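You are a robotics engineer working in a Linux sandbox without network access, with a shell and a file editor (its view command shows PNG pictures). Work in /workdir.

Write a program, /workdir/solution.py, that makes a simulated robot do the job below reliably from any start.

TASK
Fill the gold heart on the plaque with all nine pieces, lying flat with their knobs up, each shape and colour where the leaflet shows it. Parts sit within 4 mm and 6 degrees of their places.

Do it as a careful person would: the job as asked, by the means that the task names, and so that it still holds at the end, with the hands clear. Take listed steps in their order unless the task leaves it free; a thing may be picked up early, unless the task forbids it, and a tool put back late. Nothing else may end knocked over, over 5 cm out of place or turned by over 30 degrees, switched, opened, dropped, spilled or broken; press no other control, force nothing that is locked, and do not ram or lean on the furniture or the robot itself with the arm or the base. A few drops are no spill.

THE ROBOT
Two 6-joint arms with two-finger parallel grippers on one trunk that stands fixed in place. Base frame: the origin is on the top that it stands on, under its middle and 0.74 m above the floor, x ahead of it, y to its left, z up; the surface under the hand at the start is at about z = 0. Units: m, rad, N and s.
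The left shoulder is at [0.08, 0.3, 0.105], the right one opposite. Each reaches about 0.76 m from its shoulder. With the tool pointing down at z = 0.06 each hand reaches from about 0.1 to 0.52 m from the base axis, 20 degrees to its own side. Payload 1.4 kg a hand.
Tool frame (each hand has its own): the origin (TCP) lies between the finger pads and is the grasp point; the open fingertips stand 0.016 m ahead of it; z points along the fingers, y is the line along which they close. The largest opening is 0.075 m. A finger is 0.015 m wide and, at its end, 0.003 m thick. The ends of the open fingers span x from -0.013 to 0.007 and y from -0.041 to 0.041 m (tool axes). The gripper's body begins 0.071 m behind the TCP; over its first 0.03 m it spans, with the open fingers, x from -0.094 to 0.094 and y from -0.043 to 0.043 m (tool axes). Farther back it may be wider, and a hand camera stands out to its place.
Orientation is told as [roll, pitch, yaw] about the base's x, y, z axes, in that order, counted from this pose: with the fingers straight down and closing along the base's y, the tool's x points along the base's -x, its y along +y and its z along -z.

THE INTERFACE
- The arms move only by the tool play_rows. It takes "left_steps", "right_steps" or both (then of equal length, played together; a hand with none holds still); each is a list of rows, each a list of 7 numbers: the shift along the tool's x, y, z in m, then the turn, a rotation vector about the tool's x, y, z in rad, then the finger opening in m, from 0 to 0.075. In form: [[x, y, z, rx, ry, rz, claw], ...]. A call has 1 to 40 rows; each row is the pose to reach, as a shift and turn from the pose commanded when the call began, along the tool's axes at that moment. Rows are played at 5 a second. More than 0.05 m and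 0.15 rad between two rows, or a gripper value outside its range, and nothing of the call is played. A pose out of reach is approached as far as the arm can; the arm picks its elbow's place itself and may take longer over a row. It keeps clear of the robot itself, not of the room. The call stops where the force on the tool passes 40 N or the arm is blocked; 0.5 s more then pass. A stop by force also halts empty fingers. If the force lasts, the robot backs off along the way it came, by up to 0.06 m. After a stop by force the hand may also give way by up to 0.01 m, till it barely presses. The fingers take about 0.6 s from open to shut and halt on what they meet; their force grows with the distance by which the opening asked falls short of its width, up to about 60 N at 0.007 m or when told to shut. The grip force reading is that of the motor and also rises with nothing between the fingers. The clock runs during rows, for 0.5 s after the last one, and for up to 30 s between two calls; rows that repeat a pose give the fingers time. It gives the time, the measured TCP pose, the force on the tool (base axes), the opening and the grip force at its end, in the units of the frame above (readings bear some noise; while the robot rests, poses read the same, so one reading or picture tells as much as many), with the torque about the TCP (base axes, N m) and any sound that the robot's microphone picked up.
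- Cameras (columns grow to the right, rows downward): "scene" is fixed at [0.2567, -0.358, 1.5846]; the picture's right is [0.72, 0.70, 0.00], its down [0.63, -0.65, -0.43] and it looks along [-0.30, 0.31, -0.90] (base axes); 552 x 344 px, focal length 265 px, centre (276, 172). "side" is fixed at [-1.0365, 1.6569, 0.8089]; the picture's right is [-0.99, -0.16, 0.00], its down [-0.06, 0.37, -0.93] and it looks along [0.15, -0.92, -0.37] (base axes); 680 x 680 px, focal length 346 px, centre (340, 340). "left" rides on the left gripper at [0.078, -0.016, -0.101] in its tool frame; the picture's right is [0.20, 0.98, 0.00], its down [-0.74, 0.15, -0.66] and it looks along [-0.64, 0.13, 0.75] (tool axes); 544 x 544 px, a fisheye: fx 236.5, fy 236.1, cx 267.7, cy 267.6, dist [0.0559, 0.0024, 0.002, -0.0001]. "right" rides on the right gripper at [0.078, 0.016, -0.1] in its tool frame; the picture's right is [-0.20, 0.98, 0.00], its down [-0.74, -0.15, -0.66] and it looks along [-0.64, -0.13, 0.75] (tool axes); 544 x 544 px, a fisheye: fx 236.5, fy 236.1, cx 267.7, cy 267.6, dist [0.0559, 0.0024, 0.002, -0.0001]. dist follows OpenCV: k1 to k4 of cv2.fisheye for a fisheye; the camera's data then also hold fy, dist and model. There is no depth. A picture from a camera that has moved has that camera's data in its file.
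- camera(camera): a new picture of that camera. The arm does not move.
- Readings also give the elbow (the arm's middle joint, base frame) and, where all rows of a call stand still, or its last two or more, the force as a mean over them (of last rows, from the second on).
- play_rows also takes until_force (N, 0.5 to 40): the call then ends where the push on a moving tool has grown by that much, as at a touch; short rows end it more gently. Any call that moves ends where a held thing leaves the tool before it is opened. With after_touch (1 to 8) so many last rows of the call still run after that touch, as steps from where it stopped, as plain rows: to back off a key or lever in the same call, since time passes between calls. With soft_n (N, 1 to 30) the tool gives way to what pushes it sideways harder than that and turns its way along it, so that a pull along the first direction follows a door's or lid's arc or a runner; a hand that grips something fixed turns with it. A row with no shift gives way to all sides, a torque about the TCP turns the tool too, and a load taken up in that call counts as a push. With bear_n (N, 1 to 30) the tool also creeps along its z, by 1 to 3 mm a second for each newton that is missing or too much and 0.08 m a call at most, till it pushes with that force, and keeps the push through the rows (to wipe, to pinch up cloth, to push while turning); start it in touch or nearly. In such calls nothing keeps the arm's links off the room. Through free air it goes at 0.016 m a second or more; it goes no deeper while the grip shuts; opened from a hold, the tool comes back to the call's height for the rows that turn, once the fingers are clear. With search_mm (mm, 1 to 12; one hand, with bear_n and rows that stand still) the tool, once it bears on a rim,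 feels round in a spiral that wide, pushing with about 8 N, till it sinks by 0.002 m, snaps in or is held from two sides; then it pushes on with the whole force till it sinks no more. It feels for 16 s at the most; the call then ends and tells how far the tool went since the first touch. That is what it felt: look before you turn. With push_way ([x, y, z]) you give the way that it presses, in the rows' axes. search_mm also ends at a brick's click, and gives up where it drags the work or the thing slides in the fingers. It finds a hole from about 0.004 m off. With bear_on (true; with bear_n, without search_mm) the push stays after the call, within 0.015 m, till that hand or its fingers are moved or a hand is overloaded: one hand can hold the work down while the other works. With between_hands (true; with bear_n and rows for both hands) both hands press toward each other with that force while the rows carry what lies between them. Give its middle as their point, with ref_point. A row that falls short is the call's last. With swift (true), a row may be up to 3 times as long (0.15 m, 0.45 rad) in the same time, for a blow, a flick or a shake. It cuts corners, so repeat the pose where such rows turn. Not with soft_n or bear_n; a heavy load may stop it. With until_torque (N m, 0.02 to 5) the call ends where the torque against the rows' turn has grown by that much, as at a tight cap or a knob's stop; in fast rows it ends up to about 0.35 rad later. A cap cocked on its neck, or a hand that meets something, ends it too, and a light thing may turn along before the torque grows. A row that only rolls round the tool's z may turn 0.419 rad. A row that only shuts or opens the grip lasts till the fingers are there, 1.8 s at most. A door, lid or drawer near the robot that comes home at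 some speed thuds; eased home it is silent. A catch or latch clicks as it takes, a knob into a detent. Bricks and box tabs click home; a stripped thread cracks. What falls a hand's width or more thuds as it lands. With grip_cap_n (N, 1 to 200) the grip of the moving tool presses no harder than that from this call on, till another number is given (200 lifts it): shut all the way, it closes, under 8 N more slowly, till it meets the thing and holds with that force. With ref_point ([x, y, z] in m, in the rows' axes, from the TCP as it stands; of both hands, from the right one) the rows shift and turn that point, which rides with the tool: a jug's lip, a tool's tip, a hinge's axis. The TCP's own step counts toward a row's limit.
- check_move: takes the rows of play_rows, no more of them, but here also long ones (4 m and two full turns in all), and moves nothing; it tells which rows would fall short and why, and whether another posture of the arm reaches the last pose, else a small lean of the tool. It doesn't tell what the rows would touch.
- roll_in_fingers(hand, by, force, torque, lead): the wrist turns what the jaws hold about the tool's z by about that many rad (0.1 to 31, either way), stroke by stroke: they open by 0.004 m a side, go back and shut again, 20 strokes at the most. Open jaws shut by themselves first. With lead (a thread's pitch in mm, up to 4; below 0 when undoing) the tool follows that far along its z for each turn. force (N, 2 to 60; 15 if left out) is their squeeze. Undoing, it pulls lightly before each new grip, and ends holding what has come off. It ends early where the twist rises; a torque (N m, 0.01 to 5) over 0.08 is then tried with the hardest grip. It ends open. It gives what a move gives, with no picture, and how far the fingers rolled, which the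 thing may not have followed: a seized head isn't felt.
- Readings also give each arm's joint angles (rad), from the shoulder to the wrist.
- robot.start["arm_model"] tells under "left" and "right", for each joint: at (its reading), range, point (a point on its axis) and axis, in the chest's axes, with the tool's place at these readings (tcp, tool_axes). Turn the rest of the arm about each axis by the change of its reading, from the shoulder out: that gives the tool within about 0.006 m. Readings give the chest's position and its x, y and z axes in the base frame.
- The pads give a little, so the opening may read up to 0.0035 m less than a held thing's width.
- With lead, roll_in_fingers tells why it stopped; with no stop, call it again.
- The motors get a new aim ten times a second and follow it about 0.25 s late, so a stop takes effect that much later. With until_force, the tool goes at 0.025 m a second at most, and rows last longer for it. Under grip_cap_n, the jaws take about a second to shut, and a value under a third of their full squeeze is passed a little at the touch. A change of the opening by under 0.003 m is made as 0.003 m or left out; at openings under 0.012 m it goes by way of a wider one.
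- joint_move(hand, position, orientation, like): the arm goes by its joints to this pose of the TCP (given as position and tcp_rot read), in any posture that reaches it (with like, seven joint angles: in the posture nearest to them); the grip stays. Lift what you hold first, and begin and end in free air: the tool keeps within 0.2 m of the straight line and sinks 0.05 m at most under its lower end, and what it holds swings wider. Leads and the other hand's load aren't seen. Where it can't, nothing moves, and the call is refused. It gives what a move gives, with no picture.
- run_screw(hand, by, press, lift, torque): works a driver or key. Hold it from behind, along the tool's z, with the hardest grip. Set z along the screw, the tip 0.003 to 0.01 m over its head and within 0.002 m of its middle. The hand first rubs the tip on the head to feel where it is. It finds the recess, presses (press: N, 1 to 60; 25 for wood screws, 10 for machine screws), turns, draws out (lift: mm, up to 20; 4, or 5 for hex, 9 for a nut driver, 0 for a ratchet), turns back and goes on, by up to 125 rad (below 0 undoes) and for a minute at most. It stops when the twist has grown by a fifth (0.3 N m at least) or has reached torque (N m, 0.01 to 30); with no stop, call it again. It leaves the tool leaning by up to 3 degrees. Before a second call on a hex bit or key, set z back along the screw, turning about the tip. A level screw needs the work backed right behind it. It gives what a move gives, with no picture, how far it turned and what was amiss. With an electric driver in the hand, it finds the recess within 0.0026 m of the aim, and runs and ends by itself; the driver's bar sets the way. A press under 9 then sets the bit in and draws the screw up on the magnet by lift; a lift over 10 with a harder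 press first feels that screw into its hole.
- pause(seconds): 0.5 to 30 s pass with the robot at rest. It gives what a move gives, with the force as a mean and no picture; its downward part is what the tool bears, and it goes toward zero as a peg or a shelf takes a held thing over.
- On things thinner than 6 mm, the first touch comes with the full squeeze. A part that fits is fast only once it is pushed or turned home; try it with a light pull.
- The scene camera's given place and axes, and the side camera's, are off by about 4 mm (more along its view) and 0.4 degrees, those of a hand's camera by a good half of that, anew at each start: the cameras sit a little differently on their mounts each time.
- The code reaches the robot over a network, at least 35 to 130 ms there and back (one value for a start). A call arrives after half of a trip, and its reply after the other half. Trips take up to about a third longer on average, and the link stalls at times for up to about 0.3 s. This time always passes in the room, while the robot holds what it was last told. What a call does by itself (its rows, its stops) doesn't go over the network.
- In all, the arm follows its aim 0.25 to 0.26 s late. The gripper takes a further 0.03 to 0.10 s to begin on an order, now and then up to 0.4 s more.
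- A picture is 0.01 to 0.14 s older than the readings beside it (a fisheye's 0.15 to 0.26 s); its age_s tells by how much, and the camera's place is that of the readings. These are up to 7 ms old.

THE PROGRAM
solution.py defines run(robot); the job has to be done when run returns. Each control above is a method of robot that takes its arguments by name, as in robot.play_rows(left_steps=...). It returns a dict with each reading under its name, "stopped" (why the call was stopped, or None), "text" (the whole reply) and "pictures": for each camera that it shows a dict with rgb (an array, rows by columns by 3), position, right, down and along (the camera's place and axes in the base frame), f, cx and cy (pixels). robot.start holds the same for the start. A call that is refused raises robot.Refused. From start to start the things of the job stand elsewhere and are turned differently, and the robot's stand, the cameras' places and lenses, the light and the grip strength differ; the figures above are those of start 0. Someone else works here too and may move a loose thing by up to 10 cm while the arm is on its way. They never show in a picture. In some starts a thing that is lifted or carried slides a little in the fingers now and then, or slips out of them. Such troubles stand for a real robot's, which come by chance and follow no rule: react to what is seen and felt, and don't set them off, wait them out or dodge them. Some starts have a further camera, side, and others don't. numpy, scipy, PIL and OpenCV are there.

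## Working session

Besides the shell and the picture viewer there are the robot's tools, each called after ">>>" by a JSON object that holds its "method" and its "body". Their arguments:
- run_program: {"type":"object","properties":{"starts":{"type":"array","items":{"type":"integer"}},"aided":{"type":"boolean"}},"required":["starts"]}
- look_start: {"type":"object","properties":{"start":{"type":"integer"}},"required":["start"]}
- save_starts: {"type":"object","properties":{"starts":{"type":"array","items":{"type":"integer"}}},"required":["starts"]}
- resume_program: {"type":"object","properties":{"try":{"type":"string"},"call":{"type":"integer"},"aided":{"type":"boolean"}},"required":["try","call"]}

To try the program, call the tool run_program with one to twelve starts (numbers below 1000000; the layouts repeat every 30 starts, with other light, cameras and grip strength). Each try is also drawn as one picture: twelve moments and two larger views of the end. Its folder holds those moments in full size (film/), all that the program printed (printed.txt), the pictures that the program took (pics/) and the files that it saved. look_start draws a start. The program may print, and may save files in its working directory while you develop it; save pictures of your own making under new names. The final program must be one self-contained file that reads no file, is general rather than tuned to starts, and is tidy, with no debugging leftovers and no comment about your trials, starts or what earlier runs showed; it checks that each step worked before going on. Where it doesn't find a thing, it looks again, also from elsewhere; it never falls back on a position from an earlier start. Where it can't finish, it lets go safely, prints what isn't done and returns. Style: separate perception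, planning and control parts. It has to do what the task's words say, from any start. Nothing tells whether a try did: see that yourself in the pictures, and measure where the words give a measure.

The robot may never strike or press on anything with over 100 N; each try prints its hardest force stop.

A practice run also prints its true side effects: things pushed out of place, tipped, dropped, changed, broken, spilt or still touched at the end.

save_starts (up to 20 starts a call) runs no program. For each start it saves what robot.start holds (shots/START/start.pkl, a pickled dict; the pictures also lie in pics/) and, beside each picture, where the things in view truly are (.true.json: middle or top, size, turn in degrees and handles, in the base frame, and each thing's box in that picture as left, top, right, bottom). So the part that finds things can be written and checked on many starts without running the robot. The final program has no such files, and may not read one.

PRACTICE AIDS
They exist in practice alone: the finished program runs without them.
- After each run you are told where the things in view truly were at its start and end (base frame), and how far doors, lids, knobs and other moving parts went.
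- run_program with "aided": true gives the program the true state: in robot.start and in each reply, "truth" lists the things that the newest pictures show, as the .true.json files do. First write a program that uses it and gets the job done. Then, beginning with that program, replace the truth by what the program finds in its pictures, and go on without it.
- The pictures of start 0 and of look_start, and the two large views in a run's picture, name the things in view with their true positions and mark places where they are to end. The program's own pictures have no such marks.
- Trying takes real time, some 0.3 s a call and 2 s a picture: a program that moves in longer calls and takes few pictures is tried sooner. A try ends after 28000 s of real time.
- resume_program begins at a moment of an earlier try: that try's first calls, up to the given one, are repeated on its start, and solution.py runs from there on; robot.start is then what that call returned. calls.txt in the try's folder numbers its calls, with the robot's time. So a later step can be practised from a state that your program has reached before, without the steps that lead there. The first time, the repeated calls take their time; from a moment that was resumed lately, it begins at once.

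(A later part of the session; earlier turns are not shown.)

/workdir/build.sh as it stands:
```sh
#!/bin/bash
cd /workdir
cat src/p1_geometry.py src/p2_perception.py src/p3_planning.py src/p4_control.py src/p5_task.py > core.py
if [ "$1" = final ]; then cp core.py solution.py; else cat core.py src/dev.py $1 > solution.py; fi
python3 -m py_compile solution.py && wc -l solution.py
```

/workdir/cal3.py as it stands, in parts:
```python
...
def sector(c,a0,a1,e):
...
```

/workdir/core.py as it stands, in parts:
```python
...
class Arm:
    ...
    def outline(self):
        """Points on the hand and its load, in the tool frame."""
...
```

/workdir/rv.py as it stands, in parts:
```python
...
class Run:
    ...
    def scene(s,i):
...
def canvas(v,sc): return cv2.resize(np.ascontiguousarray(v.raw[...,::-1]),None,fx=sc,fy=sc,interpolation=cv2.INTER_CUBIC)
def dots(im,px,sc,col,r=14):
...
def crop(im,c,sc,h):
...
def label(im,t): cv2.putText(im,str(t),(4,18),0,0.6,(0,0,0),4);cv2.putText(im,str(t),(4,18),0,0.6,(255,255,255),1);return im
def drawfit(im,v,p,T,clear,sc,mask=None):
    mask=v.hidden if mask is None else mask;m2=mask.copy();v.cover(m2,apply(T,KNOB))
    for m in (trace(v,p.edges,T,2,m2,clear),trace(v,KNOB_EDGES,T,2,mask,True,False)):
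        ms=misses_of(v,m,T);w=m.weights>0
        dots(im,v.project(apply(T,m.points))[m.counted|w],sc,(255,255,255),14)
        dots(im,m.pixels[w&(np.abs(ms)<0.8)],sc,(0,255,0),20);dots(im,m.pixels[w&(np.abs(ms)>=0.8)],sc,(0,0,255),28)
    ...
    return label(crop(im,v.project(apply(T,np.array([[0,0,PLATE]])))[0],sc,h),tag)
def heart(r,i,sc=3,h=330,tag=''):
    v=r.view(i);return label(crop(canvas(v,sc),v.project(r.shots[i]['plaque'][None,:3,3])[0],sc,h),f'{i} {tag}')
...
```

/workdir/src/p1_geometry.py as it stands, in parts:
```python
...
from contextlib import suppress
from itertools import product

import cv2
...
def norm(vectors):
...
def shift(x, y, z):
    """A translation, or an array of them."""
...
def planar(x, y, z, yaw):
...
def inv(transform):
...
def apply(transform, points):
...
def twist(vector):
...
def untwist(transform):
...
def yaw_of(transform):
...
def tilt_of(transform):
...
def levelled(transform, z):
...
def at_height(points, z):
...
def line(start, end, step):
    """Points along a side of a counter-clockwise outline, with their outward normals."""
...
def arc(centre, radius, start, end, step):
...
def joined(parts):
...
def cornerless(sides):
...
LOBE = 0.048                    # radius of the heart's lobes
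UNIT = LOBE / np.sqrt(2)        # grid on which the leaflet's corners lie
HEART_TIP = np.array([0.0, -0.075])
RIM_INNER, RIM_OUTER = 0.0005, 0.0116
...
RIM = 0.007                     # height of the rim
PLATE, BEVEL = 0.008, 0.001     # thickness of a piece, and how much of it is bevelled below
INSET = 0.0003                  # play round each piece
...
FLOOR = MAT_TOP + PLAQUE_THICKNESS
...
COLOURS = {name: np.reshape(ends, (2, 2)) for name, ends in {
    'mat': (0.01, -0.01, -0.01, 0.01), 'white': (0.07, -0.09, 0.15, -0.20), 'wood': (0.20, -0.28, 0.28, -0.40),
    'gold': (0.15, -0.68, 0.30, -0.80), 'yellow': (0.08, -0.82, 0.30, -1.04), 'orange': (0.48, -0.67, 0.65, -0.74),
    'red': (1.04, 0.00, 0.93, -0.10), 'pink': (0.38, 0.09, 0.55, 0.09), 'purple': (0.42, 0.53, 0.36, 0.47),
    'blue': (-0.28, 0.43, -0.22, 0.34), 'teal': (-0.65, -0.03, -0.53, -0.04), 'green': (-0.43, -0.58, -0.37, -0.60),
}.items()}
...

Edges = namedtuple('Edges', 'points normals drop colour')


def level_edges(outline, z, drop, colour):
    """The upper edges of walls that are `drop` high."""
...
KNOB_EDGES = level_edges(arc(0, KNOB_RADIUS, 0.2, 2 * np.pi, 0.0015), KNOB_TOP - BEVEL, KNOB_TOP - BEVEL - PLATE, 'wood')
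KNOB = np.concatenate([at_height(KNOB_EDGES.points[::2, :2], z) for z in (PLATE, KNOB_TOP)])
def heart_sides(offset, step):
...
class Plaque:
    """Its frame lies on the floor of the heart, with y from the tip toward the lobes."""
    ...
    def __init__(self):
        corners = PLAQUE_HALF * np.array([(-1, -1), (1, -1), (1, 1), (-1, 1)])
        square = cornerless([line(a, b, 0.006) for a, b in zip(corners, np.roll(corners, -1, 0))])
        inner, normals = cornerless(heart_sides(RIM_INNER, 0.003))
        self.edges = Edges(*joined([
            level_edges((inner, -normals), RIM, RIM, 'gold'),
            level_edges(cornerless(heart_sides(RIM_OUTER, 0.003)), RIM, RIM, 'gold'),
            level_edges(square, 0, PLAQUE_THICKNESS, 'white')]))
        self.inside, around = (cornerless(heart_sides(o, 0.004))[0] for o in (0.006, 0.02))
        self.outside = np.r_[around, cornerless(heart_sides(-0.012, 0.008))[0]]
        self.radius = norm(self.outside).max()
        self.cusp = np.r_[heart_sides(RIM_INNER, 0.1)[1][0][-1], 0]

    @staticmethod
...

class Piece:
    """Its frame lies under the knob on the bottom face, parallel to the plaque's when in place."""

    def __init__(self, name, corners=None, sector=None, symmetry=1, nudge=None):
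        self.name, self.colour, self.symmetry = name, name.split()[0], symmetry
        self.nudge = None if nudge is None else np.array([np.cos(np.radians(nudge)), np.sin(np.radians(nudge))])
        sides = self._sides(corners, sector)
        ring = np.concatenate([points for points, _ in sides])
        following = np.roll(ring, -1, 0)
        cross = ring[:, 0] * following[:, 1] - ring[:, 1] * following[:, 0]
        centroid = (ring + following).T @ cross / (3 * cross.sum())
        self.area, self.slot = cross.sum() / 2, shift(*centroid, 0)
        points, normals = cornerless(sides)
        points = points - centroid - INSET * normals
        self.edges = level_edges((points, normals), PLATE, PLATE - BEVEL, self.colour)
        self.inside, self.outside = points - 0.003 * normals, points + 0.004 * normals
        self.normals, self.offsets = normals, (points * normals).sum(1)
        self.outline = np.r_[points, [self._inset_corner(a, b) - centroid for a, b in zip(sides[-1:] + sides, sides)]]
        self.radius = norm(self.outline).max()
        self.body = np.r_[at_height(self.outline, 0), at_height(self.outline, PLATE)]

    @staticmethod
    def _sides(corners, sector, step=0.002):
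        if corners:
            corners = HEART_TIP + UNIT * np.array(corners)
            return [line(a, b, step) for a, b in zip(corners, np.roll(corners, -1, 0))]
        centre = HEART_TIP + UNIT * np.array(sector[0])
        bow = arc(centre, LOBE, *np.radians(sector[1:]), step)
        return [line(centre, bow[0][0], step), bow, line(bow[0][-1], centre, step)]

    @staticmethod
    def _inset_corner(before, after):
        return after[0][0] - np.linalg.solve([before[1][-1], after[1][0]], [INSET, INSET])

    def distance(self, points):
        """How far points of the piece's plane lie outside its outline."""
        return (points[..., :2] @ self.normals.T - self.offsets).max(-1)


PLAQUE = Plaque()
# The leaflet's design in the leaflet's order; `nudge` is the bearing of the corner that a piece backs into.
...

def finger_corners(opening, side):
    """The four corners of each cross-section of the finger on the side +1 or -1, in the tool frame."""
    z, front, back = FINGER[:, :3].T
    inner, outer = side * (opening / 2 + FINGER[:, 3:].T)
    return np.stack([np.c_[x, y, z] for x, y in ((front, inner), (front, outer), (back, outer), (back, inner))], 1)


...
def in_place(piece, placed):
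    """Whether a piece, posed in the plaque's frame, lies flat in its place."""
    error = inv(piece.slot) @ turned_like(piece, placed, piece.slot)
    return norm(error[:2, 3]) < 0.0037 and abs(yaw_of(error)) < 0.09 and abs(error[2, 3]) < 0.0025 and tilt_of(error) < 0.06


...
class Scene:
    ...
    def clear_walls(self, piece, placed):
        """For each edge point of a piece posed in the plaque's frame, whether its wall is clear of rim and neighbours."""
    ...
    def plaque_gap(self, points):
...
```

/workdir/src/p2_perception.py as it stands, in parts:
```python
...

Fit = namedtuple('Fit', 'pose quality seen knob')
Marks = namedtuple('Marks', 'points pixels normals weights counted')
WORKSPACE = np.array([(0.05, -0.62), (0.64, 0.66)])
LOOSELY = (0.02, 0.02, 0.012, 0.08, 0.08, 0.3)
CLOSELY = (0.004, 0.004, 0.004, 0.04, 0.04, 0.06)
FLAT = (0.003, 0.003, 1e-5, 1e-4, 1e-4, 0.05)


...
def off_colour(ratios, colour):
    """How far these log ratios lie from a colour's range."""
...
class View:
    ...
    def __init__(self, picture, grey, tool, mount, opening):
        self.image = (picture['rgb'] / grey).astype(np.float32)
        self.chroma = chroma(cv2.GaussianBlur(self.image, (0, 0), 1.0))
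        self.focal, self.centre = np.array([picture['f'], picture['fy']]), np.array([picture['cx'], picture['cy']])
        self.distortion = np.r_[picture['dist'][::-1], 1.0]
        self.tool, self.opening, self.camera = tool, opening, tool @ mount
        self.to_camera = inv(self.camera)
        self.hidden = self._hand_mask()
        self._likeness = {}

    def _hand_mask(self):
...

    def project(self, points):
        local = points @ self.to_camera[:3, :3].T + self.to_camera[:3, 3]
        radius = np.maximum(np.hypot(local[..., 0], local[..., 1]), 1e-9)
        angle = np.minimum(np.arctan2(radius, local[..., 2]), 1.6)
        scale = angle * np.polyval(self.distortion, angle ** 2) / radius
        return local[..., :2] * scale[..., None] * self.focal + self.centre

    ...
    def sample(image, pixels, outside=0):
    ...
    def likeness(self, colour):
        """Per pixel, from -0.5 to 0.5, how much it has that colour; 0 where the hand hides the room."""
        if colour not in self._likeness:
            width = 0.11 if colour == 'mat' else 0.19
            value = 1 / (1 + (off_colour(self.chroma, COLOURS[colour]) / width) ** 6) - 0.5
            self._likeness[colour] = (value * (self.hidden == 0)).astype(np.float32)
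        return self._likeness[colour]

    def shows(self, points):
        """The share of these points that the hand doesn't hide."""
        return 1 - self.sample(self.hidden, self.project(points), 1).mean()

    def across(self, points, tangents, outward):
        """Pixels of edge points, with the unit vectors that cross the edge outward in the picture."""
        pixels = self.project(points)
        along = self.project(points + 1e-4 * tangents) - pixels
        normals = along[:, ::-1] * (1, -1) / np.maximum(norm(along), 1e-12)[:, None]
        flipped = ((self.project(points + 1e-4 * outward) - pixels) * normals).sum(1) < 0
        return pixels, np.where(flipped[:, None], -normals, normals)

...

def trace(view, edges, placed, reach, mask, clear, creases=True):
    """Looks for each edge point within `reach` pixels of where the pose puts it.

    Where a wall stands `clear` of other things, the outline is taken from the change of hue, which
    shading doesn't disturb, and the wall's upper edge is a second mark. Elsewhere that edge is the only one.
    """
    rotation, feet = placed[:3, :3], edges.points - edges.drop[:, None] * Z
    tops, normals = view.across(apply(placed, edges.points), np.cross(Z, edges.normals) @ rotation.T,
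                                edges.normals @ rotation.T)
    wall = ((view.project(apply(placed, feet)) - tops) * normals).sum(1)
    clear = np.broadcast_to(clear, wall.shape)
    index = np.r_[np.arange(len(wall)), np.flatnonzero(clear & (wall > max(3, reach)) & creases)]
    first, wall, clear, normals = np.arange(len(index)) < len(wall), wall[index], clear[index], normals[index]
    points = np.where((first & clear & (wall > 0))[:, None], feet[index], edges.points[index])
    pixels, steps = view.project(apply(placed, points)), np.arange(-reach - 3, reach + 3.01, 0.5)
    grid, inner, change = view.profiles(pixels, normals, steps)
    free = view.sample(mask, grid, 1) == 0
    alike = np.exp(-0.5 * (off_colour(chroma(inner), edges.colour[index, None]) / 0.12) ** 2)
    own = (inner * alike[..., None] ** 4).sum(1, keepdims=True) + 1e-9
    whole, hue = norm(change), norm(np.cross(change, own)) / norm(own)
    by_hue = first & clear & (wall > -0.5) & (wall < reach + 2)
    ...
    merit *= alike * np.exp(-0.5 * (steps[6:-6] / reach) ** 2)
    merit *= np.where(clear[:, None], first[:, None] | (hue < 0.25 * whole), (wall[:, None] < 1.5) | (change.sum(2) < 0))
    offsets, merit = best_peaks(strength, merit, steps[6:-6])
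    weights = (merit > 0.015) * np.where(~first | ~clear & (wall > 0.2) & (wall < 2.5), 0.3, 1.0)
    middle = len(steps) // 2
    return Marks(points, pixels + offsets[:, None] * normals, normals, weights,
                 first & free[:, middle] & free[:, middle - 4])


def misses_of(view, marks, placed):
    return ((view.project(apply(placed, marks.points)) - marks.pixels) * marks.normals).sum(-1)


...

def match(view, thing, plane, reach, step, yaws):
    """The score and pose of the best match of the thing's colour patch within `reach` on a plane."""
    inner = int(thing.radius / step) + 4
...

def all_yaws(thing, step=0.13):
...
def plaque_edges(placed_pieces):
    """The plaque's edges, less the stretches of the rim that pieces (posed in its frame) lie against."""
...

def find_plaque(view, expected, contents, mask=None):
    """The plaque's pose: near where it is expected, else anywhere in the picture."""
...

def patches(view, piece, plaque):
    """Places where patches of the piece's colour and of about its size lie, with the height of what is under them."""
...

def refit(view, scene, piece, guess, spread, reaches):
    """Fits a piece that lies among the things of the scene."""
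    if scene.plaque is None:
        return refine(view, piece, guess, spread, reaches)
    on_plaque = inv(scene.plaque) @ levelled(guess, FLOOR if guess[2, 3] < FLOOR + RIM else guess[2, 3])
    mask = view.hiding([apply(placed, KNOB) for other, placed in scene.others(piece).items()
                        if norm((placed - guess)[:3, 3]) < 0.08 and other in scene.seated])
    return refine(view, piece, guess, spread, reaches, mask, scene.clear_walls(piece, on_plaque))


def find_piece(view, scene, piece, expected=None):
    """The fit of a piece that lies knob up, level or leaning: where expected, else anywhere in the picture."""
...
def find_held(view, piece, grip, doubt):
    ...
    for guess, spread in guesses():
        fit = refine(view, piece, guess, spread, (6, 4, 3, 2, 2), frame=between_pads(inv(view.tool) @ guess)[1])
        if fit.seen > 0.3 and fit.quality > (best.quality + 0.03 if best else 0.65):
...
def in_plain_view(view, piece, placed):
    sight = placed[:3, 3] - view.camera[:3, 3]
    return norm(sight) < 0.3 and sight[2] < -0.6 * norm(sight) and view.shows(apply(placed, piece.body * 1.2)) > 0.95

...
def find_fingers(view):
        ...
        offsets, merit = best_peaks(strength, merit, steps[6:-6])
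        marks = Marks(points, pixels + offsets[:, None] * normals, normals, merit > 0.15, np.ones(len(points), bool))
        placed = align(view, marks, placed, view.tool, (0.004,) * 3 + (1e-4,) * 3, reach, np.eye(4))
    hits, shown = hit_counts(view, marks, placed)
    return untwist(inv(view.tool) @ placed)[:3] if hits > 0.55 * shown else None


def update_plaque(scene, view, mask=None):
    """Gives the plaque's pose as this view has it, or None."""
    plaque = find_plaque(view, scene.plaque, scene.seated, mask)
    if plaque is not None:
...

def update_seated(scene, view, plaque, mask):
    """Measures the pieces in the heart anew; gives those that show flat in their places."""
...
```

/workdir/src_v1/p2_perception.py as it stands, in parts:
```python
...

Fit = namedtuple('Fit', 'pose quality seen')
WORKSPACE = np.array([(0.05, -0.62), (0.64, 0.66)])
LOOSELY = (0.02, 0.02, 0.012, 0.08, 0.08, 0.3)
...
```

View /workdir/v/a.png

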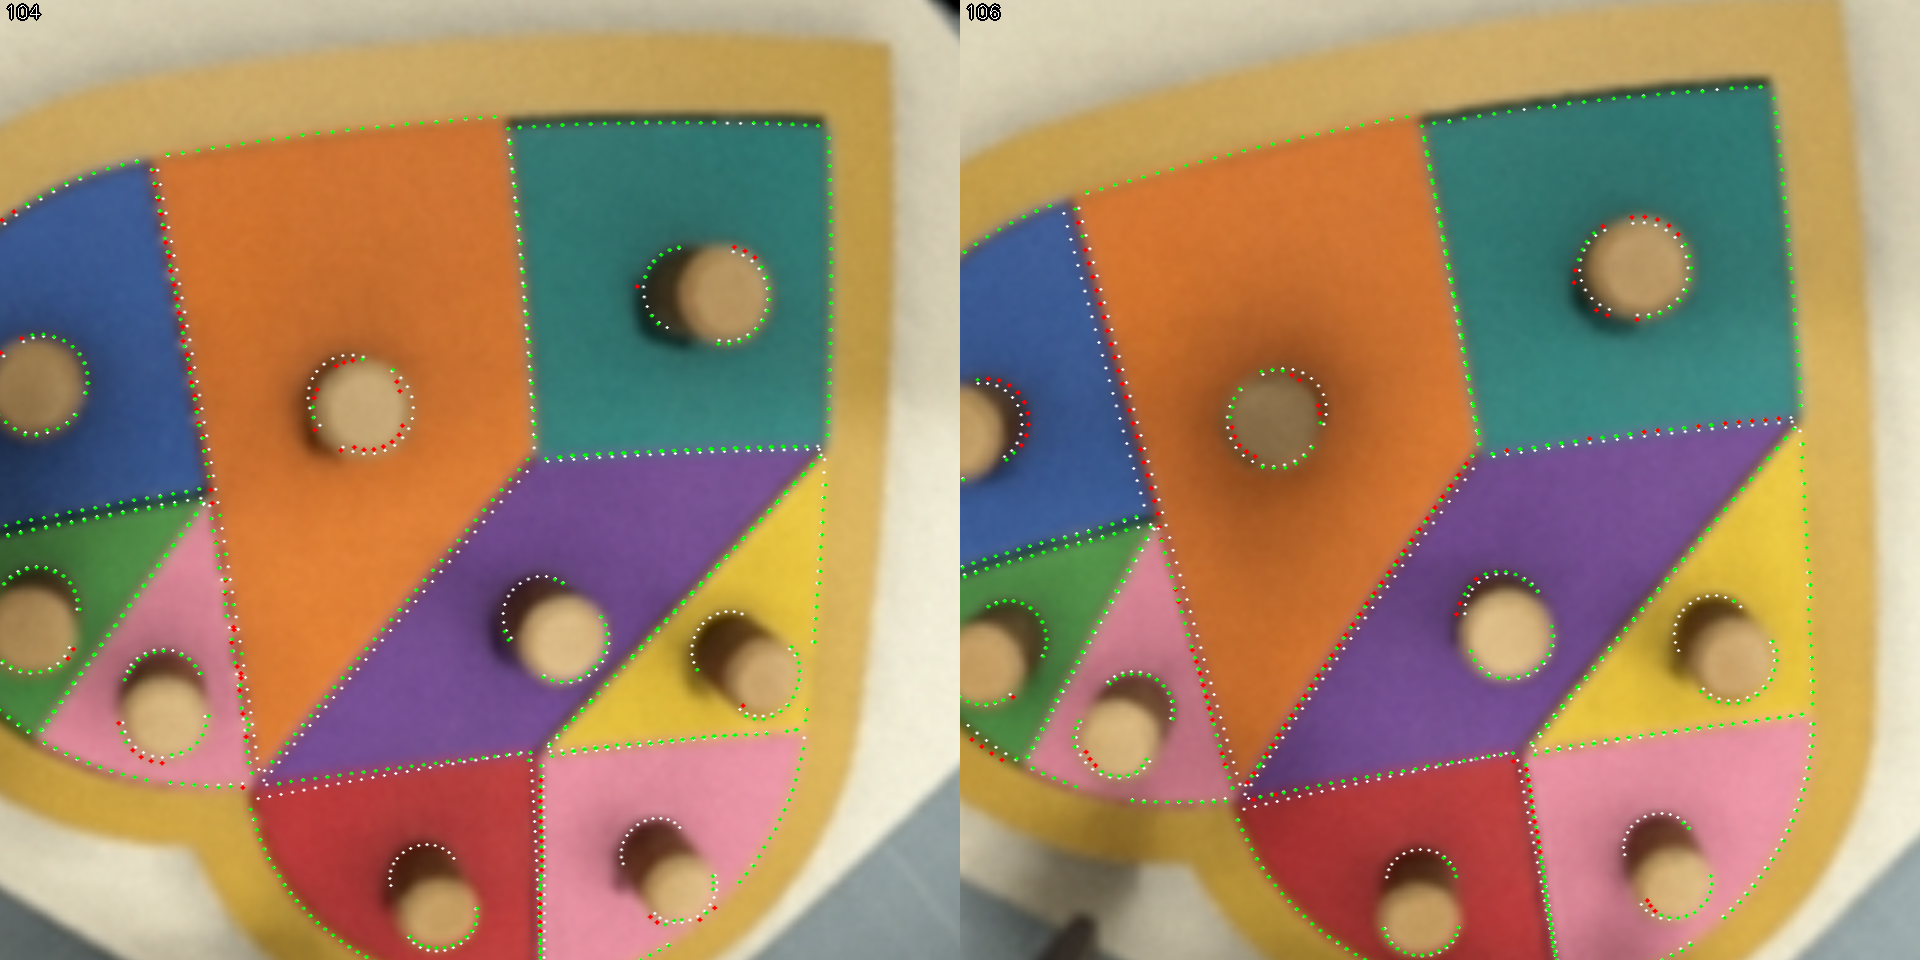

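```bash
cd /workdir && cp -r src src_v2 && python3 - <<'E'
p=open('src/p1_geometry.py').read()
p=p.replace("from itertools import product\n","from copy import copy\nfrom itertools import product\n")
a=p.index("class Piece:");b=p.index("def finger_corners")
p=p[:a]+'''class Piece:
    """Its frame lies under the knob on the bottom face, parallel to the plaque's when in place."""

    def __init__(self, name, corners=None, sector=None, symmetry=1, first=0):
        self.name, self.colour, self.symmetry = name, name.split()[0], symmetry
        sides = self._sides(corners, sector)
        sides = sides[first:] + sides[:first]
        ring = np.concatenate([points for points, _ in sides])
        following = np.roll(ring, -1, 0)
        cross = ring[:, 0] * following[:, 1] - ring[:, 1] * following[:, 0]
        centroid = (ring + following).T @ cross / (3 * cross.sum())
        self.area, self.slot = cross.sum() / 2, shift(*centroid, 0)
        points, normals = cornerless(sides)
        points = points - centroid - INSET * normals
        self.edges = level_edges((points, normals), PLATE, PLATE - BEVEL, self.colour)
        self.inside, self.outside = points - 0.003 * normals, points + 0.004 * normals
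        self.normals, self.offsets = normals, (points * normals).sum(1)
        self.corners = [self._corner(a, b, centroid) for a, b in zip(sides[-1:] + sides, sides)]
        self.outline = np.r_[points, [corner.frame[:2, 3] for corner in self.corners]]
        self.radius = norm(self.outline).max()
        self.body = np.r_[at_height(self.outline, 0), at_height(self.outline, PLATE)]

    @staticmethod
    def _sides(corners, sector, step=0.002):
        if corners:
            corners = HEART_TIP + UNIT * np.array(corners)
            return [line(a, b, step) for a, b in zip(corners, np.roll(corners, -1, 0))]
        centre = HEART_TIP + UNIT * np.array(sector[0])
        bow = arc(centre, LOBE, *np.radians(sector[1:]), step)
        return [line(centre, bow[0][0], step), bow, line(bow[0][-1], centre, step)]

    @staticmethod
    def _corner(before, after, origin):
        mitre = np.linalg.solve([before[1][-1], after[1][0]], [1, 1])
        return Corner(planar(*(after[0][0] - origin - INSET * mitre), 0, np.arctan2(mitre[1], mitre[0])), norm(mitre))

    def distance(self, points):
        """How far points of the piece's plane lie outside its outline."""
        return (points[..., :2] @ self.normals.T - self.offsets).max(-1)


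PLAQUE = Plaque()
# The leaflet's design in the leaflet's order. A piece's first corner points into a nook that is there before it.
PIECES = [
    Piece('teal square', corners=[(0, 0), (1, 1), (0, 2), (-1, 1)], symmetry=4),
    Piece('orange long piece', corners=[(1, 1), (2, 2), (0, 4), (0, 2)]),
    Piece('purple slanted piece', corners=[(0, 2), (0, 4), (-1, 3), (-1, 1)], symmetry=2),
    Piece('yellow triangle', corners=[(-1, 1), (-1, 3), (-2, 2)]),
    Piece('pink quarter', sector=((-1, 3), 135, 225), first=2),
    Piece('red quarter', sector=((-1, 3), 45, 135)),
    Piece('blue quarter', sector=((1, 3), -45, 45), first=1),
    Piece('pink wedge', sector=((1, 3), 90, 135)),
    Piece('green wedge', sector=((1, 3), 45, 90)),
]


'''+p[b:]
p=p.replace("Edges = namedtuple('Edges', 'points normals drop colour')\n","""Edges = namedtuple('Edges', 'points normals drop colour')
# A frame on a corner with x pointing out of it, and how far it has to draw back for each mm of play at its sides.
Corner = namedtuple('Corner', 'frame mitre')
""")
p=p.replace("        self.cusp = np.r_[heart_sides(RIM_INNER, 0.1)[1][0][-1], 0]\n","")
p=p.replace('''    return norm(error[:2, 3]) < 0.0037 and abs(yaw_of(error)) < 0.09 and abs(error[2, 3]) < 0.0025 and tilt_of(error) < 0.06
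''','''    flat = abs(error[2, 3]) < 0.002 and tilt_of(error) < 0.05
    return flat and norm(error[:2, 3]) < 0.0037 and abs(yaw_of(error)) < 0.09
''')
open('src/p1_geometry.py','w').write(p)

p=open('src/p2_perception.py').read()
p=p.replace("Fit = namedtuple('Fit', 'pose quality seen knob')\nMarks = namedtuple('Marks', 'points pixels normals weights counted')","Fit = namedtuple('Fit', 'pose quality seen')\nMarks = namedtuple('Marks', 'view points pixels normals weights counted')")
p=p.replace("FLAT = (0.003, 0.003, 1e-5, 1e-4, 1e-4, 0.05)\n","")
a=p.index("        self.hidden = self._hand_mask()");b=p.index("    def project(self")
p=p[:a]+'''        self.hidden = np.ones(self.image.shape[:2], np.uint8)
        rows, columns = self.hidden.shape
        cv2.circle(self.hidden[3:-3, 3:-3], (columns // 2 - 3, rows // 2 - 3), int(0.505 * rows), 0, -1)
        fingers = [finger_corners(opening, side) for side in (-1, 1)]
        parts = [np.r_[a, b] for sections in fingers for a, b in zip(sections, sections[1:])]
        body = np.array(list(product((-0.09, 0.012), (-0.052, 0.052), (-0.06, -0.16))))
        self.hidden = self.hiding(apply(tool, points) for points in parts + [body]).hidden
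        self._seen, self._likeness = self.hidden == 0, {}

    def hiding(self, bodies):
        """The same view with these convex bodies masked too."""
        view = copy(self)
        view.hidden = self.hidden.copy()
        for points in bodies:
            hull = cv2.convexHull(np.round(self.project(points)).astype(np.int32))
            cv2.fillConvexPoly(view.hidden, hull, 1)
            cv2.polylines(view.hidden, [hull], True, 1, 3)
        return view

    def relative_to(self, frame):
        """The same view for points that are given in that frame."""
        view = copy(self)
        view.camera, view.to_camera = inv(frame) @ self.camera, self.to_camera @ frame
        return view

'''+p[b:]
p=p.replace("(value * (self.hidden == 0))","(value * self._seen)")
a=p.index("    def shows(self");b=p.index("    def across(")
p=p[:a]+'''    def shows(self, points):
        """For each point, whether it is not masked."""
        return self.sample(self.hidden, self.project(points), 1) == 0

'''+p[b:]
p=p.replace("def trace(view, edges, placed, reach, mask, clear, creases=True):","def trace(view, edges, placed, reach, clear, creases=True):")
p=p.replace("free = view.sample(mask, grid, 1) == 0","free = view.sample(view.hidden, grid, 1) == 0")
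p=p.replace("""    merit *= np.where(clear[:, None], first[:, None] | (hue < 0.25 * whole), (wall[:, None] < 1.5) | (change.sum(2) < 0))
""","""    into_shade = np.where((wall[:, None] < 1.5) | (change.sum(2) < 0), 1, AGAINST_SHADE)
    merit *= np.where(clear[:, None], first[:, None] | (hue < 0.25 * whole), into_shade)
""")
p=p.replace("WORKSPACE =","AGAINST_SHADE = 0.25\nWORKSPACE =")
p=p.replace("    return Marks(points, pixels + offsets","    return Marks(view, points, pixels + offsets")
a=p.index("def misses_of");b=p.index("def match(")
p=p[:a]+'''def misses_of(traces, placed):
    return np.concatenate([((marks.view.project(apply(placed, marks.points)) - marks.pixels) * marks.normals).sum(-1)
                           for marks in traces], -1)


def align(traces, placed, prior, spread, noise, frame=np.eye(4)):
    """Moves a pose till its points lie on the marks. `spread` is the prior's doubt along the axes of a frame on it."""
    stiffness, back = 1 / np.square(spread), inv(frame)
    nudges = frame @ np.array([np.eye(4)] + [twist(1e-5 * e) for e in np.eye(6)]) @ back
    weights = np.concatenate([marks.weights for marks in traces])
    for step in range(4):
        misses = misses_of(traces, placed @ nudges)
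        slope = (misses[1:] - misses[0]) / 1e-5
        scale = max(0.5, noise / (3 + step))
        weighted = slope * weights / (1 + (misses[0] / scale) ** 2) ** 2 / scale ** 2
        pull = weighted @ misses[0] + stiffness * untwist(back @ inv(prior) @ placed @ frame)
        placed = placed @ frame @ twist(-np.linalg.solve(weighted @ slope.T + np.diag(stiffness), pull)) @ back
    return placed


def hit_counts(traces, placed, tolerance=0.8):
    """How many of the marks that should show lie on the model, and how many should show."""
    weights, counted = joined([(marks.weights, marks.counted) for marks in traces])
    return ((np.abs(misses_of(traces, placed)) < tolerance) & (weights > 0) & counted).sum(), max(counted.sum(), 1)


def refine(views, piece, guess, spread, reaches, clear=True, frame=np.eye(4)):
    """Fits a piece to the pictures, given a guess that is `spread` uncertain."""
    placed = guess
    for reach in reaches:
        plates = [trace(view.hiding([apply(placed, KNOB)]), piece.edges, placed, reach, clear) for view in views]
        knobs = [trace(view, KNOB_EDGES, placed, reach, True, False) for view in views]
        placed = align(plates + knobs, placed, guess, spread, reach, frame)
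    hits, shown = hit_counts(plates, placed, 0.8 if np.all(clear) else 1.2)
    return Fit(placed, hits / shown, hits / len(piece.edges.points) / len(views))


'''+p[b:]
a=p.index("def find_plaque");b=p.index("def patches")
p=p[:a]+'''def find_plaque(view, expected, contents):
    """The plaque's pose: near where it is expected, else anywhere in the picture."""
    def searches():
        if expected is not None:
            yield expected
            yield match(view, PLAQUE, expected, 0.03, 0.002, (-0.08, 0, 0.08))[1]
        yield match(view, PLAQUE, shift(0.35, 0.05, FLOOR), 0.36, 0.004, all_yaws(PLAQUE, 0.1))[1]

    edges = plaque_edges(contents)
    for guess in searches():
        placed, masked = guess, view.hiding(apply(guess @ content, KNOB) for content in contents.values())
        for reach in (12, 8, 5, 3, 2):
            traces = [trace(masked, edges, placed, reach, False)]
            placed = align(traces, placed, guess, LOOSELY, reach)
        hits, shown = hit_counts(traces, placed)
        if hits > max(0.6 * shown, 0.25 * len(edges.points)) and tilt_of(placed) < 0.2:
            return placed
    return None


def knob_shows(view, piece, placed):
    """Whether bare wood, not the piece's colour or the mat, shows where the knob's top should be."""
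    top = apply(placed, KNOB[KNOB[:, 2] > PLATE] * (0.55, 0.55, 1))
    free = view.shows(top)
    if free.sum() < 4:
        return True
    seen = view.sample(view.chroma, view.project(top))[free]
    wood = off_colour(seen, COLOURS['wood'])
    return ((wood < off_colour(seen, COLOURS[piece.colour])) & (wood < 0.3)).mean() > 0.6


def patch_agreement(view, piece, placed):
    """From -1 to 1, how well the piece's colour fills its outline in the picture and ends there."""
    view = view.hiding([apply(placed, KNOB)])
    inside = at_height(np.r_[piece.inside, 0.6 * piece.inside], PLATE)
    groups = [apply(placed, points) for points in (inside, at_height(piece.outside, 0), at_height(piece.outside, PLATE))]
    filled, low, high = (view.sample(view.likeness(piece.colour), view.project(points)) > 0 for points in groups)
    within, around = view.shows(groups[0]), view.shows(groups[1]) & view.shows(groups[2])
    return filled[within].mean() - (low & high)[around].mean() if within.any() and around.any() else -1.0


'''+p[b:]
a=p.index("def refit(");b=p.index("def find_piece")
p=p[:a]+'''def refit(view, scene, piece, guess, spread, reaches):
    """Fits a piece that lies among the things of the scene."""
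    if scene.plaque is None or scene.plaque_gap(guess[None, :3, 3])[0] > 0.02:
        return refine([view], piece, guess, spread, reaches)
    on_plaque = inv(scene.plaque) @ guess
    clear = scene.clear_walls(piece, levelled(on_plaque, 0) if on_plaque[2, 3] < RIM else on_plaque)
    knobs = [apply(scene.plaque @ placed, KNOB) for other, placed in scene.seated.items() if other is not piece]
    return refine([view.hiding(knobs)], piece, guess, spread, reaches, clear)


'''+p[b:]
p=p.replace("fit = refine(view, piece, guess, spread, (6, 4, 3, 2, 2), frame=","fit = refine([view], piece, guess, spread, (6, 4, 3, 2, 2), frame=")
p=p.replace("view.shows(apply(placed, piece.body * 1.2)) > 0.95","view.shows(apply(placed, piece.body * 1.2)).mean() > 0.95")
p=p.replace("""        marks = Marks(points, pixels + offsets[:, None] * normals, normals, merit > 0.15, np.ones(len(points), bool))
        placed = align(view, marks, placed, view.tool, (0.004,) * 3 + (1e-4,) * 3, reach, np.eye(4))
    hits, shown = hit_counts(view, marks, placed)
""","""        marks = Marks(view, points, pixels + offsets[:, None] * normals, normals, merit > 0.15, merit > -np.inf)
        placed = align([marks], placed, view.tool, (0.004,) * 3 + (1e-4,) * 3, reach)
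    hits, shown = hit_counts([marks], placed)
""")
p=p.replace("def update_plaque(scene, view, mask=None):","def update_plaque(scene, view):").replace("find_plaque(view, scene.plaque, scene.seated, mask)","find_plaque(view, scene.plaque, scene.seated)")
a=p.index("def update_seated")
p=p[:a]+'''def measure_in_heart(views, scene, piece):
    """The fit of a seated piece in several views, all relative to the plaque."""
    knobs = [apply(placed, KNOB) for other, placed in scene.seated.items() if other is not piece]
    views, placed = [view.hiding(knobs) for view in views], scene.seated[piece]
    clear = scene.clear_walls(piece, placed)
    fits = [refine(views, piece, placed, LOOSELY, reaches, clear) for reaches in ((4, 3, 2, 2), (9, 7, 5, 3, 2, 2))]
    return max(fits, key=lambda fit: fit.seen)


'''
open('src/p2_perception.py','w').write(p)

p=open('rv.py').read()
a=p.index('def drawfit');b=p.index('def heart')
p=p[:a]+'''def drawfit(im,v,p,T,clear,sc):
    for m in (trace(v.hiding([apply(T,KNOB)]),p.edges,T,2,clear),trace(v,KNOB_EDGES,T,2,True,False)):
        ms=misses_of([m],T);w=m.weights>0
        dots(im,v.project(apply(T,m.points))[m.counted|w],sc,(255,255,255),14)
        dots(im,m.pixels[w&(np.abs(ms)<0.8)],sc,(0,255,0),20);dots(im,m.pixels[w&(np.abs(ms)>=0.8)],sc,(0,0,255),28)
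def showfit(v,p,T,clear=True,sc=6,h=330,tag=''):
    im=canvas(v,sc);drawfit(im,v,p,T,clear,sc)
    return label(crop(im,v.project(apply(T,np.array([[0,0,PLATE]])))[0],sc,h),tag)
'''+p[b:]
open('rv.py','w').write(p)
E
./build.sh; cat > q.py <<'E'
from rv import *
import time
for name,groups in (('012_start28',[(103,104),(104,105,106),(108,109),(154,155)]),('012_start10',[(123,124),(124,125),(126,127),(164,165)]),('012_start2',[(139,140),(141,142),(420,421),(421,422)])):
  r=Run(name)
  for g in groups:
    sc=r.scene(g[0]);vs=[];t0=time.time()
    for i in g:
        v=r.view(i);P=find_plaque(v,sc.plaque,sc.seated)
        if P is not None: vs.append(v.relative_to(P))
    print(name,g,len(vs),[ (v.camera[:3,3]*1e3).round() for v in vs])
    for p in PIECES:
        if p in sc.seated:
            f=measure_in_heart(vs,sc,p);print(f'   {p.name:22s}{f.quality:.2f} {f.seen:.2f}',untwist(inv(p.slot)@f.pose)*1e3,in_place(p,f.pose))
    print(time.time()-t0)
E
python3 q.py
```

```text
1649 solution.py
012_start28 (103, 104) 2 [array([ -9.,   2., 180.]), array([ 60.,   4., 188.])]
   teal square           0.96 0.73 [-1.1  0.  -0.  10.2 -6.7  0.9] True
   orange long piece     0.97 0.97 [-0.3 -1.   1.4 16.6 -6.5 -4.8] True
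   purple slanted piece  0.88 0.80 [-0.3  0.1  1.6 -3.6 36.7 -0.3] True
   yellow triangle       0.93 0.65 [ -0.3   0.2   1.  -19.7   5.    9.6] True
   pink quarter          1.00 0.85 [-0.4 -0.3  1.2  4.7 12.9 15.1] True
   red quarter           0.99 0.99 [ 0.1 -0.7  2.4  8.1 26.3 18.8] False
   blue quarter          0.87 0.87 [ -0.2  -1.2   1.2  27.5 -14.4  -5.8] True
   pink wedge            0.98 0.93 [ -0.5  -1.2   0.6 -43.6  -4.9  -2.2] True
   green wedge           0.94 0.90 [ -1.2  -0.9  -0.1 -12.8 -10.7   4.6] True
0.7765655517578125
012_start28 (104, 105, 106) 3 [array([ 60.,   4., 188.]), array([-36.,  -9., 189.]), array([ 21., -23., 189.])]
   teal square           0.89 0.89 [ -1.    0.1   0.1  14.8 -10.6   0.5] True
   orange long piece     0.96 0.96 [ -0.3  -1.1   1.2  25.9 -27.8  -4.2] True
   purple slanted piece  0.95 0.94 [-0.6 -0.1  1.1  5.1 17.9 -6.3] True
   yellow triangle       0.93 0.88 [ -0.5   0.3   0.7 -14.9  12.7   5.7] True
   pink quarter          1.00 0.96 [-0.9 -0.1  0.6  9.5 32.4 11.8] True
   red quarter           0.96 0.95 [-0.1 -0.7  1.7  0.4 17.7 20.7] True
   blue quarter          0.90 0.87 [ -0.3  -1.2   1.1  22.9 -16.2  -1.5] True
   pink wedge            0.98 0.91 [ -0.6  -1.    0.2 -10.7  15.6   3.7] True
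   green wedge           0.80 0.72 [ -1.2  -0.9  -0.1 -21.2  -3.3   6.5] True
1.308485746383667
012_start28 (108, 109) 2 [array([ 69., -27., 176.]), array([ 55.,  39., 184.])]
   teal square           0.99 0.97 [-1.3  0.1  0.   7.4 -1.4 -0.3] True
   orange long piece     0.94 0.94 [ -0.5  -1.5   0.5 -15.2  24.8   7.2] True
   purple slanted piece  0.95 0.93 [-1.5  0.  -0.2 -9.4 91.9  8.8] False
   yellow triangle       0.91 0.79 [ -0.9   0.2   0.4 -25.   22.7  14.4] True
   pink quarter          0.98 0.85 [-0.8 -0.   0.5 10.8 11.9  3.8] True
   red quarter           0.89 0.85 [-1.1  0.5 -0.3  0.5 54.7 50.5] False
   blue quarter          0.92 0.92 [ -0.5  -1.7   1.4 -12.3   3.2  -5.5] True
   pink wedge            0.99 0.92 [ -1.   -0.9  -0.2 -26.1   2.1   7.6] True
   green wedge           0.96 0.89 [ -1.5  -0.7  -0.5 -13.5  10.1   9. ] True
0.8859577178955078
012_start28 (154, 155) 2 [array([-45., -25., 184.]), array([ 24., -22., 181.])]
   teal square           0.76 0.76 [  0.6  -0.3   2.  -15.9 -17.4   1.3] False
   orange long piece     0.94 0.94 [ -1.3   1.9   1.4  29.8 -17.6  -1.4] True
   purple slanted piece  0.96 0.96 [-1.4 -0.6  1.  -6.1 16.1 -4.9] True
   yellow triangle       0.95 0.93 [ -1.4   0.6   0.5 -24.4  20.3  -2.9] True
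   pink quarter          0.99 0.96 [-1.   0.5  0.4  4.9 27.1 -1.8] True
   red quarter           0.94 0.92 [ -0.9   0.7   0.1 -13.4  -9.8  21.5] True
   blue quarter          0.99 0.93 [-0.1 -0.3  1.3 20.9 28.3 14.2] True
   pink wedge            0.97 0.88 [ 0.5  1.1  0.4 30.7 -7.4  8.9] True
   green wedge           0.93 0.77 [-0.1  1.   0.   4.8 -2.5  7.9] True
0.9198868274688721
012_start10 (123, 124) 2 [array([-29., -18., 189.]), array([ 25., -22., 190.])]
   teal square           0.98 0.98 [ -0.   -0.8   0.4  20.4 -13.8   6. ] True
   orange long piece     0.95 0.95 [ -0.9  -1.2   1.6  11.6 -38.6   1.6] True
   purple slanted piece  0.96 0.96 [-0.9 -1.2  1.2  9.3 29.2  1.2] True
   yellow triangle       0.94 0.91 [ -0.3   0.6  -0.   26.6 -26.9   1.8] True
   pink quarter          0.99 0.98 [-0.8 -0.4  0.8 29.4 16.4 -5.9] True
   red quarter           0.98 0.98 [-1.2 -1.4  0.5  7.4 53.   4.4] False
   blue quarter          0.90 0.83 [-1.7 -1.6  2.3  2.9 17.1 11.3] False
   pink wedge            0.97 0.89 [-2.2 -0.9  0.9 18.  36.5  6.2] True
   green wedge           0.82 0.76 [ -2.1  -0.3   2.2  61.6 -53.    3.6] False
1.059664249420166
012_start10 (124, 125) 2 [array([ 25., -22., 190.]), array([-47.,  37., 189.])]
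   teal square           1.00 1.00 [  0.   -1.1   0.1  29.3 -12.    2.5] True
   orange long piece     0.92 0.92 [ -0.9  -1.1   1.2  17.6 -29.    2.2] True
   purple slanted piece  0.96 0.96 [-0.7 -1.6  1.4 -7.6 14.7  5.7] True
   yellow triangle       0.94 0.92 [-0.3  0.   0.7 10.5 -9.6  6.7] True
   pink quarter          0.99 0.98 [-0.6 -0.5  1.  14.5 27.2 -1.5] True
   red quarter           0.99 0.99 [-0.5 -1.5  1.3 28.  23.7  0.6] True
   blue quarter          0.90 0.85 [-1.2 -1.3  1.3 10.5 10.2 20.5] True
   pink wedge            0.97 0.87 [-2.  -1.2  1.  -8.7  9.7 -1.8] True
   green wedge           0.89 0.73 [-2.7 -1.   0.9  3.  19.6  2.5] True
1.075078010559082
012_start10 (126, 127) 2 [array([ 94., -41., 163.]), array([ 80.,  24., 171.])]
   teal square           1.00 0.96 [-0.1 -1.1 -0.   1.3  2.7  1.6] True
   orange long piece     0.97 0.97 [-0.9 -0.9  0.5 -7.4 17.3  5.2] True
   purple slanted piece  0.95 0.88 [-1.5 -1.  -0.2 -7.  41.6 10.4] True
   yellow triangle       0.88 0.63 [-1.3  0.3 -0.1  0.6 18.1  5.5] True
   pink quarter          1.00 0.81 [-1.  -0.1  0.1  3.4  9.5 -3.5] True
   red quarter           0.98 0.92 [-0.7 -1.3 -0.1 -0.8 -3.5  3.4] True
   blue quarter          0.91 0.91 [-0.6 -1.1  0.6  1.1 -4.9 25.1] True
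   pink wedge            0.96 0.81 [-2.3 -0.4  0.  16.  20.6 -6.4] True
   green wedge           0.96 0.83 [-2.7 -0.6  0.1 -1.8 37.1  9. ] True
1.0721642971038818
012_start10 (164, 165) 2 [array([ 83.,  22., 173.]), array([ 12., -43., 181.])]
   teal square           0.99 0.95 [  0.   -0.9   0.7   3.5 -11.7  -0.3] True
   orange long piece     0.97 0.97 [-0.4 -1.4  0.9 -2.4 -7.2  1.5] True
   purple slanted piece  0.94 0.90 [  0.4  -1.6   0.8  -6.3 -16.6   1.2] True
   yellow triangle       0.91 0.79 [ -0.1   0.3   0.6  -6.6 -18.4  11.3] True
   pink quarter          0.99 0.92 [-0.7 -0.5  0.2  5.1  5.1  8.8] True
   red quarter           1.00 0.96 [-1.2 -1.   0.2  3.9  9.1  6. ] True
   blue quarter          0.96 0.96 [ -1.1  -1.5   0.6 -15.6   2.9  -3. ] True
   pink wedge            0.98 0.89 [ -1.7   0.1   0.5 -10.7   2.8  40.8] True
   green wedge           0.91 0.82 [-2.   0.1  1.8 17.  16.9 36.5] True
0.8268141746520996
012_start2 (139, 140) 2 [array([-32., -37., 184.]), array([ 33., -11., 188.])]
   teal square           0.99 0.99 [ 1.8  1.   0.7 15.6  6.6  2. ] True
   purple slanted piece  0.97 0.97 [  1.7  -0.    0.3   3.2 -15.8   1.4] True
   yellow triangle       0.96 0.93 [  2.3  -3.1   0.3   2.5 -10.    0.9] False
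   pink quarter          1.00 0.97 [ 1.1 -1.1 -0.2 12.1  0.  -7.9] True
   red quarter           1.00 0.97 [ -0.1  -0.3   0.9  24.8 -22.5 -10.3] True
   blue quarter          1.00 0.96 [-2.3 -2.1  0.6 -0.7 12.2 10.2] True
   pink wedge            0.98 0.86 [ 0.3  0.   1.  18.1 -9.5  8. ] True
   green wedge           0.90 0.78 [-0.5 -1.1  0.4 -1.9 14.5  7.4] True
0.7913057804107666
012_start2 (141, 142) 2 [array([-56.,  17., 187.]), array([107., -73., 128.])]
   teal square           0.86 0.83 [ 1.9  0.8  0.4 -1.3 -0.6  1. ] True
   purple slanted piece  0.93 0.88 [ 1.7 -0.1  0.3 -1.   1.1  3.2] True
   yellow triangle       0.98 0.84 [ 2.3 -3.3  0.3 -1.6  0.7  1.1] False
   pink quarter          0.99 0.76 [  1.3  -1.3   0.5   7.6 -10.9  -5.4] True
   red quarter           0.99 0.90 [ -0.2  -0.6   0.3 -14.2 -13.5  -1.3] True
   blue quarter          0.97 0.84 [-2.  -2.2  0.4  0.3  0.2  8.9] True
   pink wedge            0.91 0.72 [0.1 0.1 0.4 3.6 3.1 9.4] True
   green wedge           0.86 0.55 [ -0.2  -1.2   0.2 -13.7 -12.4   8.3] True
0.8803141117095947
012_start2 (420, 421) 2 [array([110., -74., 128.]), array([116., -15., 140.])]
   teal square           0.99 0.92 [ 2.8  4.4  0.7 -4.5  8.9 16.7] False
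   purple slanted piece  0.90 0.81 [-0.1  1.3  0.7  2.8  5.7 11.9] True
   yellow triangle       0.90 0.56 [ 0.4 -1.4  0.5  4.3  3.8 -2. ] True
   pink quarter          0.98 0.59 [-0.8 -0.7  0.2  2.9  0.2  3.6] True
   red quarter           0.97 0.81 [ -1.4   0.2   0.5 -15.7  21.4  44.8] True
   blue quarter          0.99 0.94 [ -2.6  -0.8   0.5   5.6   2.5 -20.9] True
   pink wedge            0.91 0.61 [  0.1   1.    0.5  16.1  14.4 -27.5] True
   green wedge           0.92 0.67 [ -0.3   0.8   0.2  -8.7   9.3 -13.7] True
0.9870541095733643
012_start2 (421, 422) 2 [array([116., -15., 140.]), array([ 42., -78., 161.])]
   teal square           0.99 0.96 [ 2.7  4.5  0.7 -5.1 11.8 17.9] False
   purple slanted piece  0.92 0.88 [-0.5  1.4  0.3  8.1  8.2 10. ] True
   yellow triangle       0.88 0.62 [ 0.2 -1.4  0.2 -1.3 -4.   4.4] True
   pink quarter          0.99 0.72 [-0.3 -1.   0.5 -1.1 -2.1  8.5] True
   red quarter           0.97 0.86 [ -1.2   0.    0.6 -19.   17.9  41.8] True
   blue quarter          0.99 0.99 [ -2.5  -0.9   0.8   1.8  -2.5 -20.3] True
   pink wedge            0.97 0.72 [  0.5   0.7   0.9  11.4   2.9 -25.6] True
   green wedge           0.92 0.77 [  0.1   0.1   1.   -5.8  -3.3 -22.5] True
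0.9433495998382568
```

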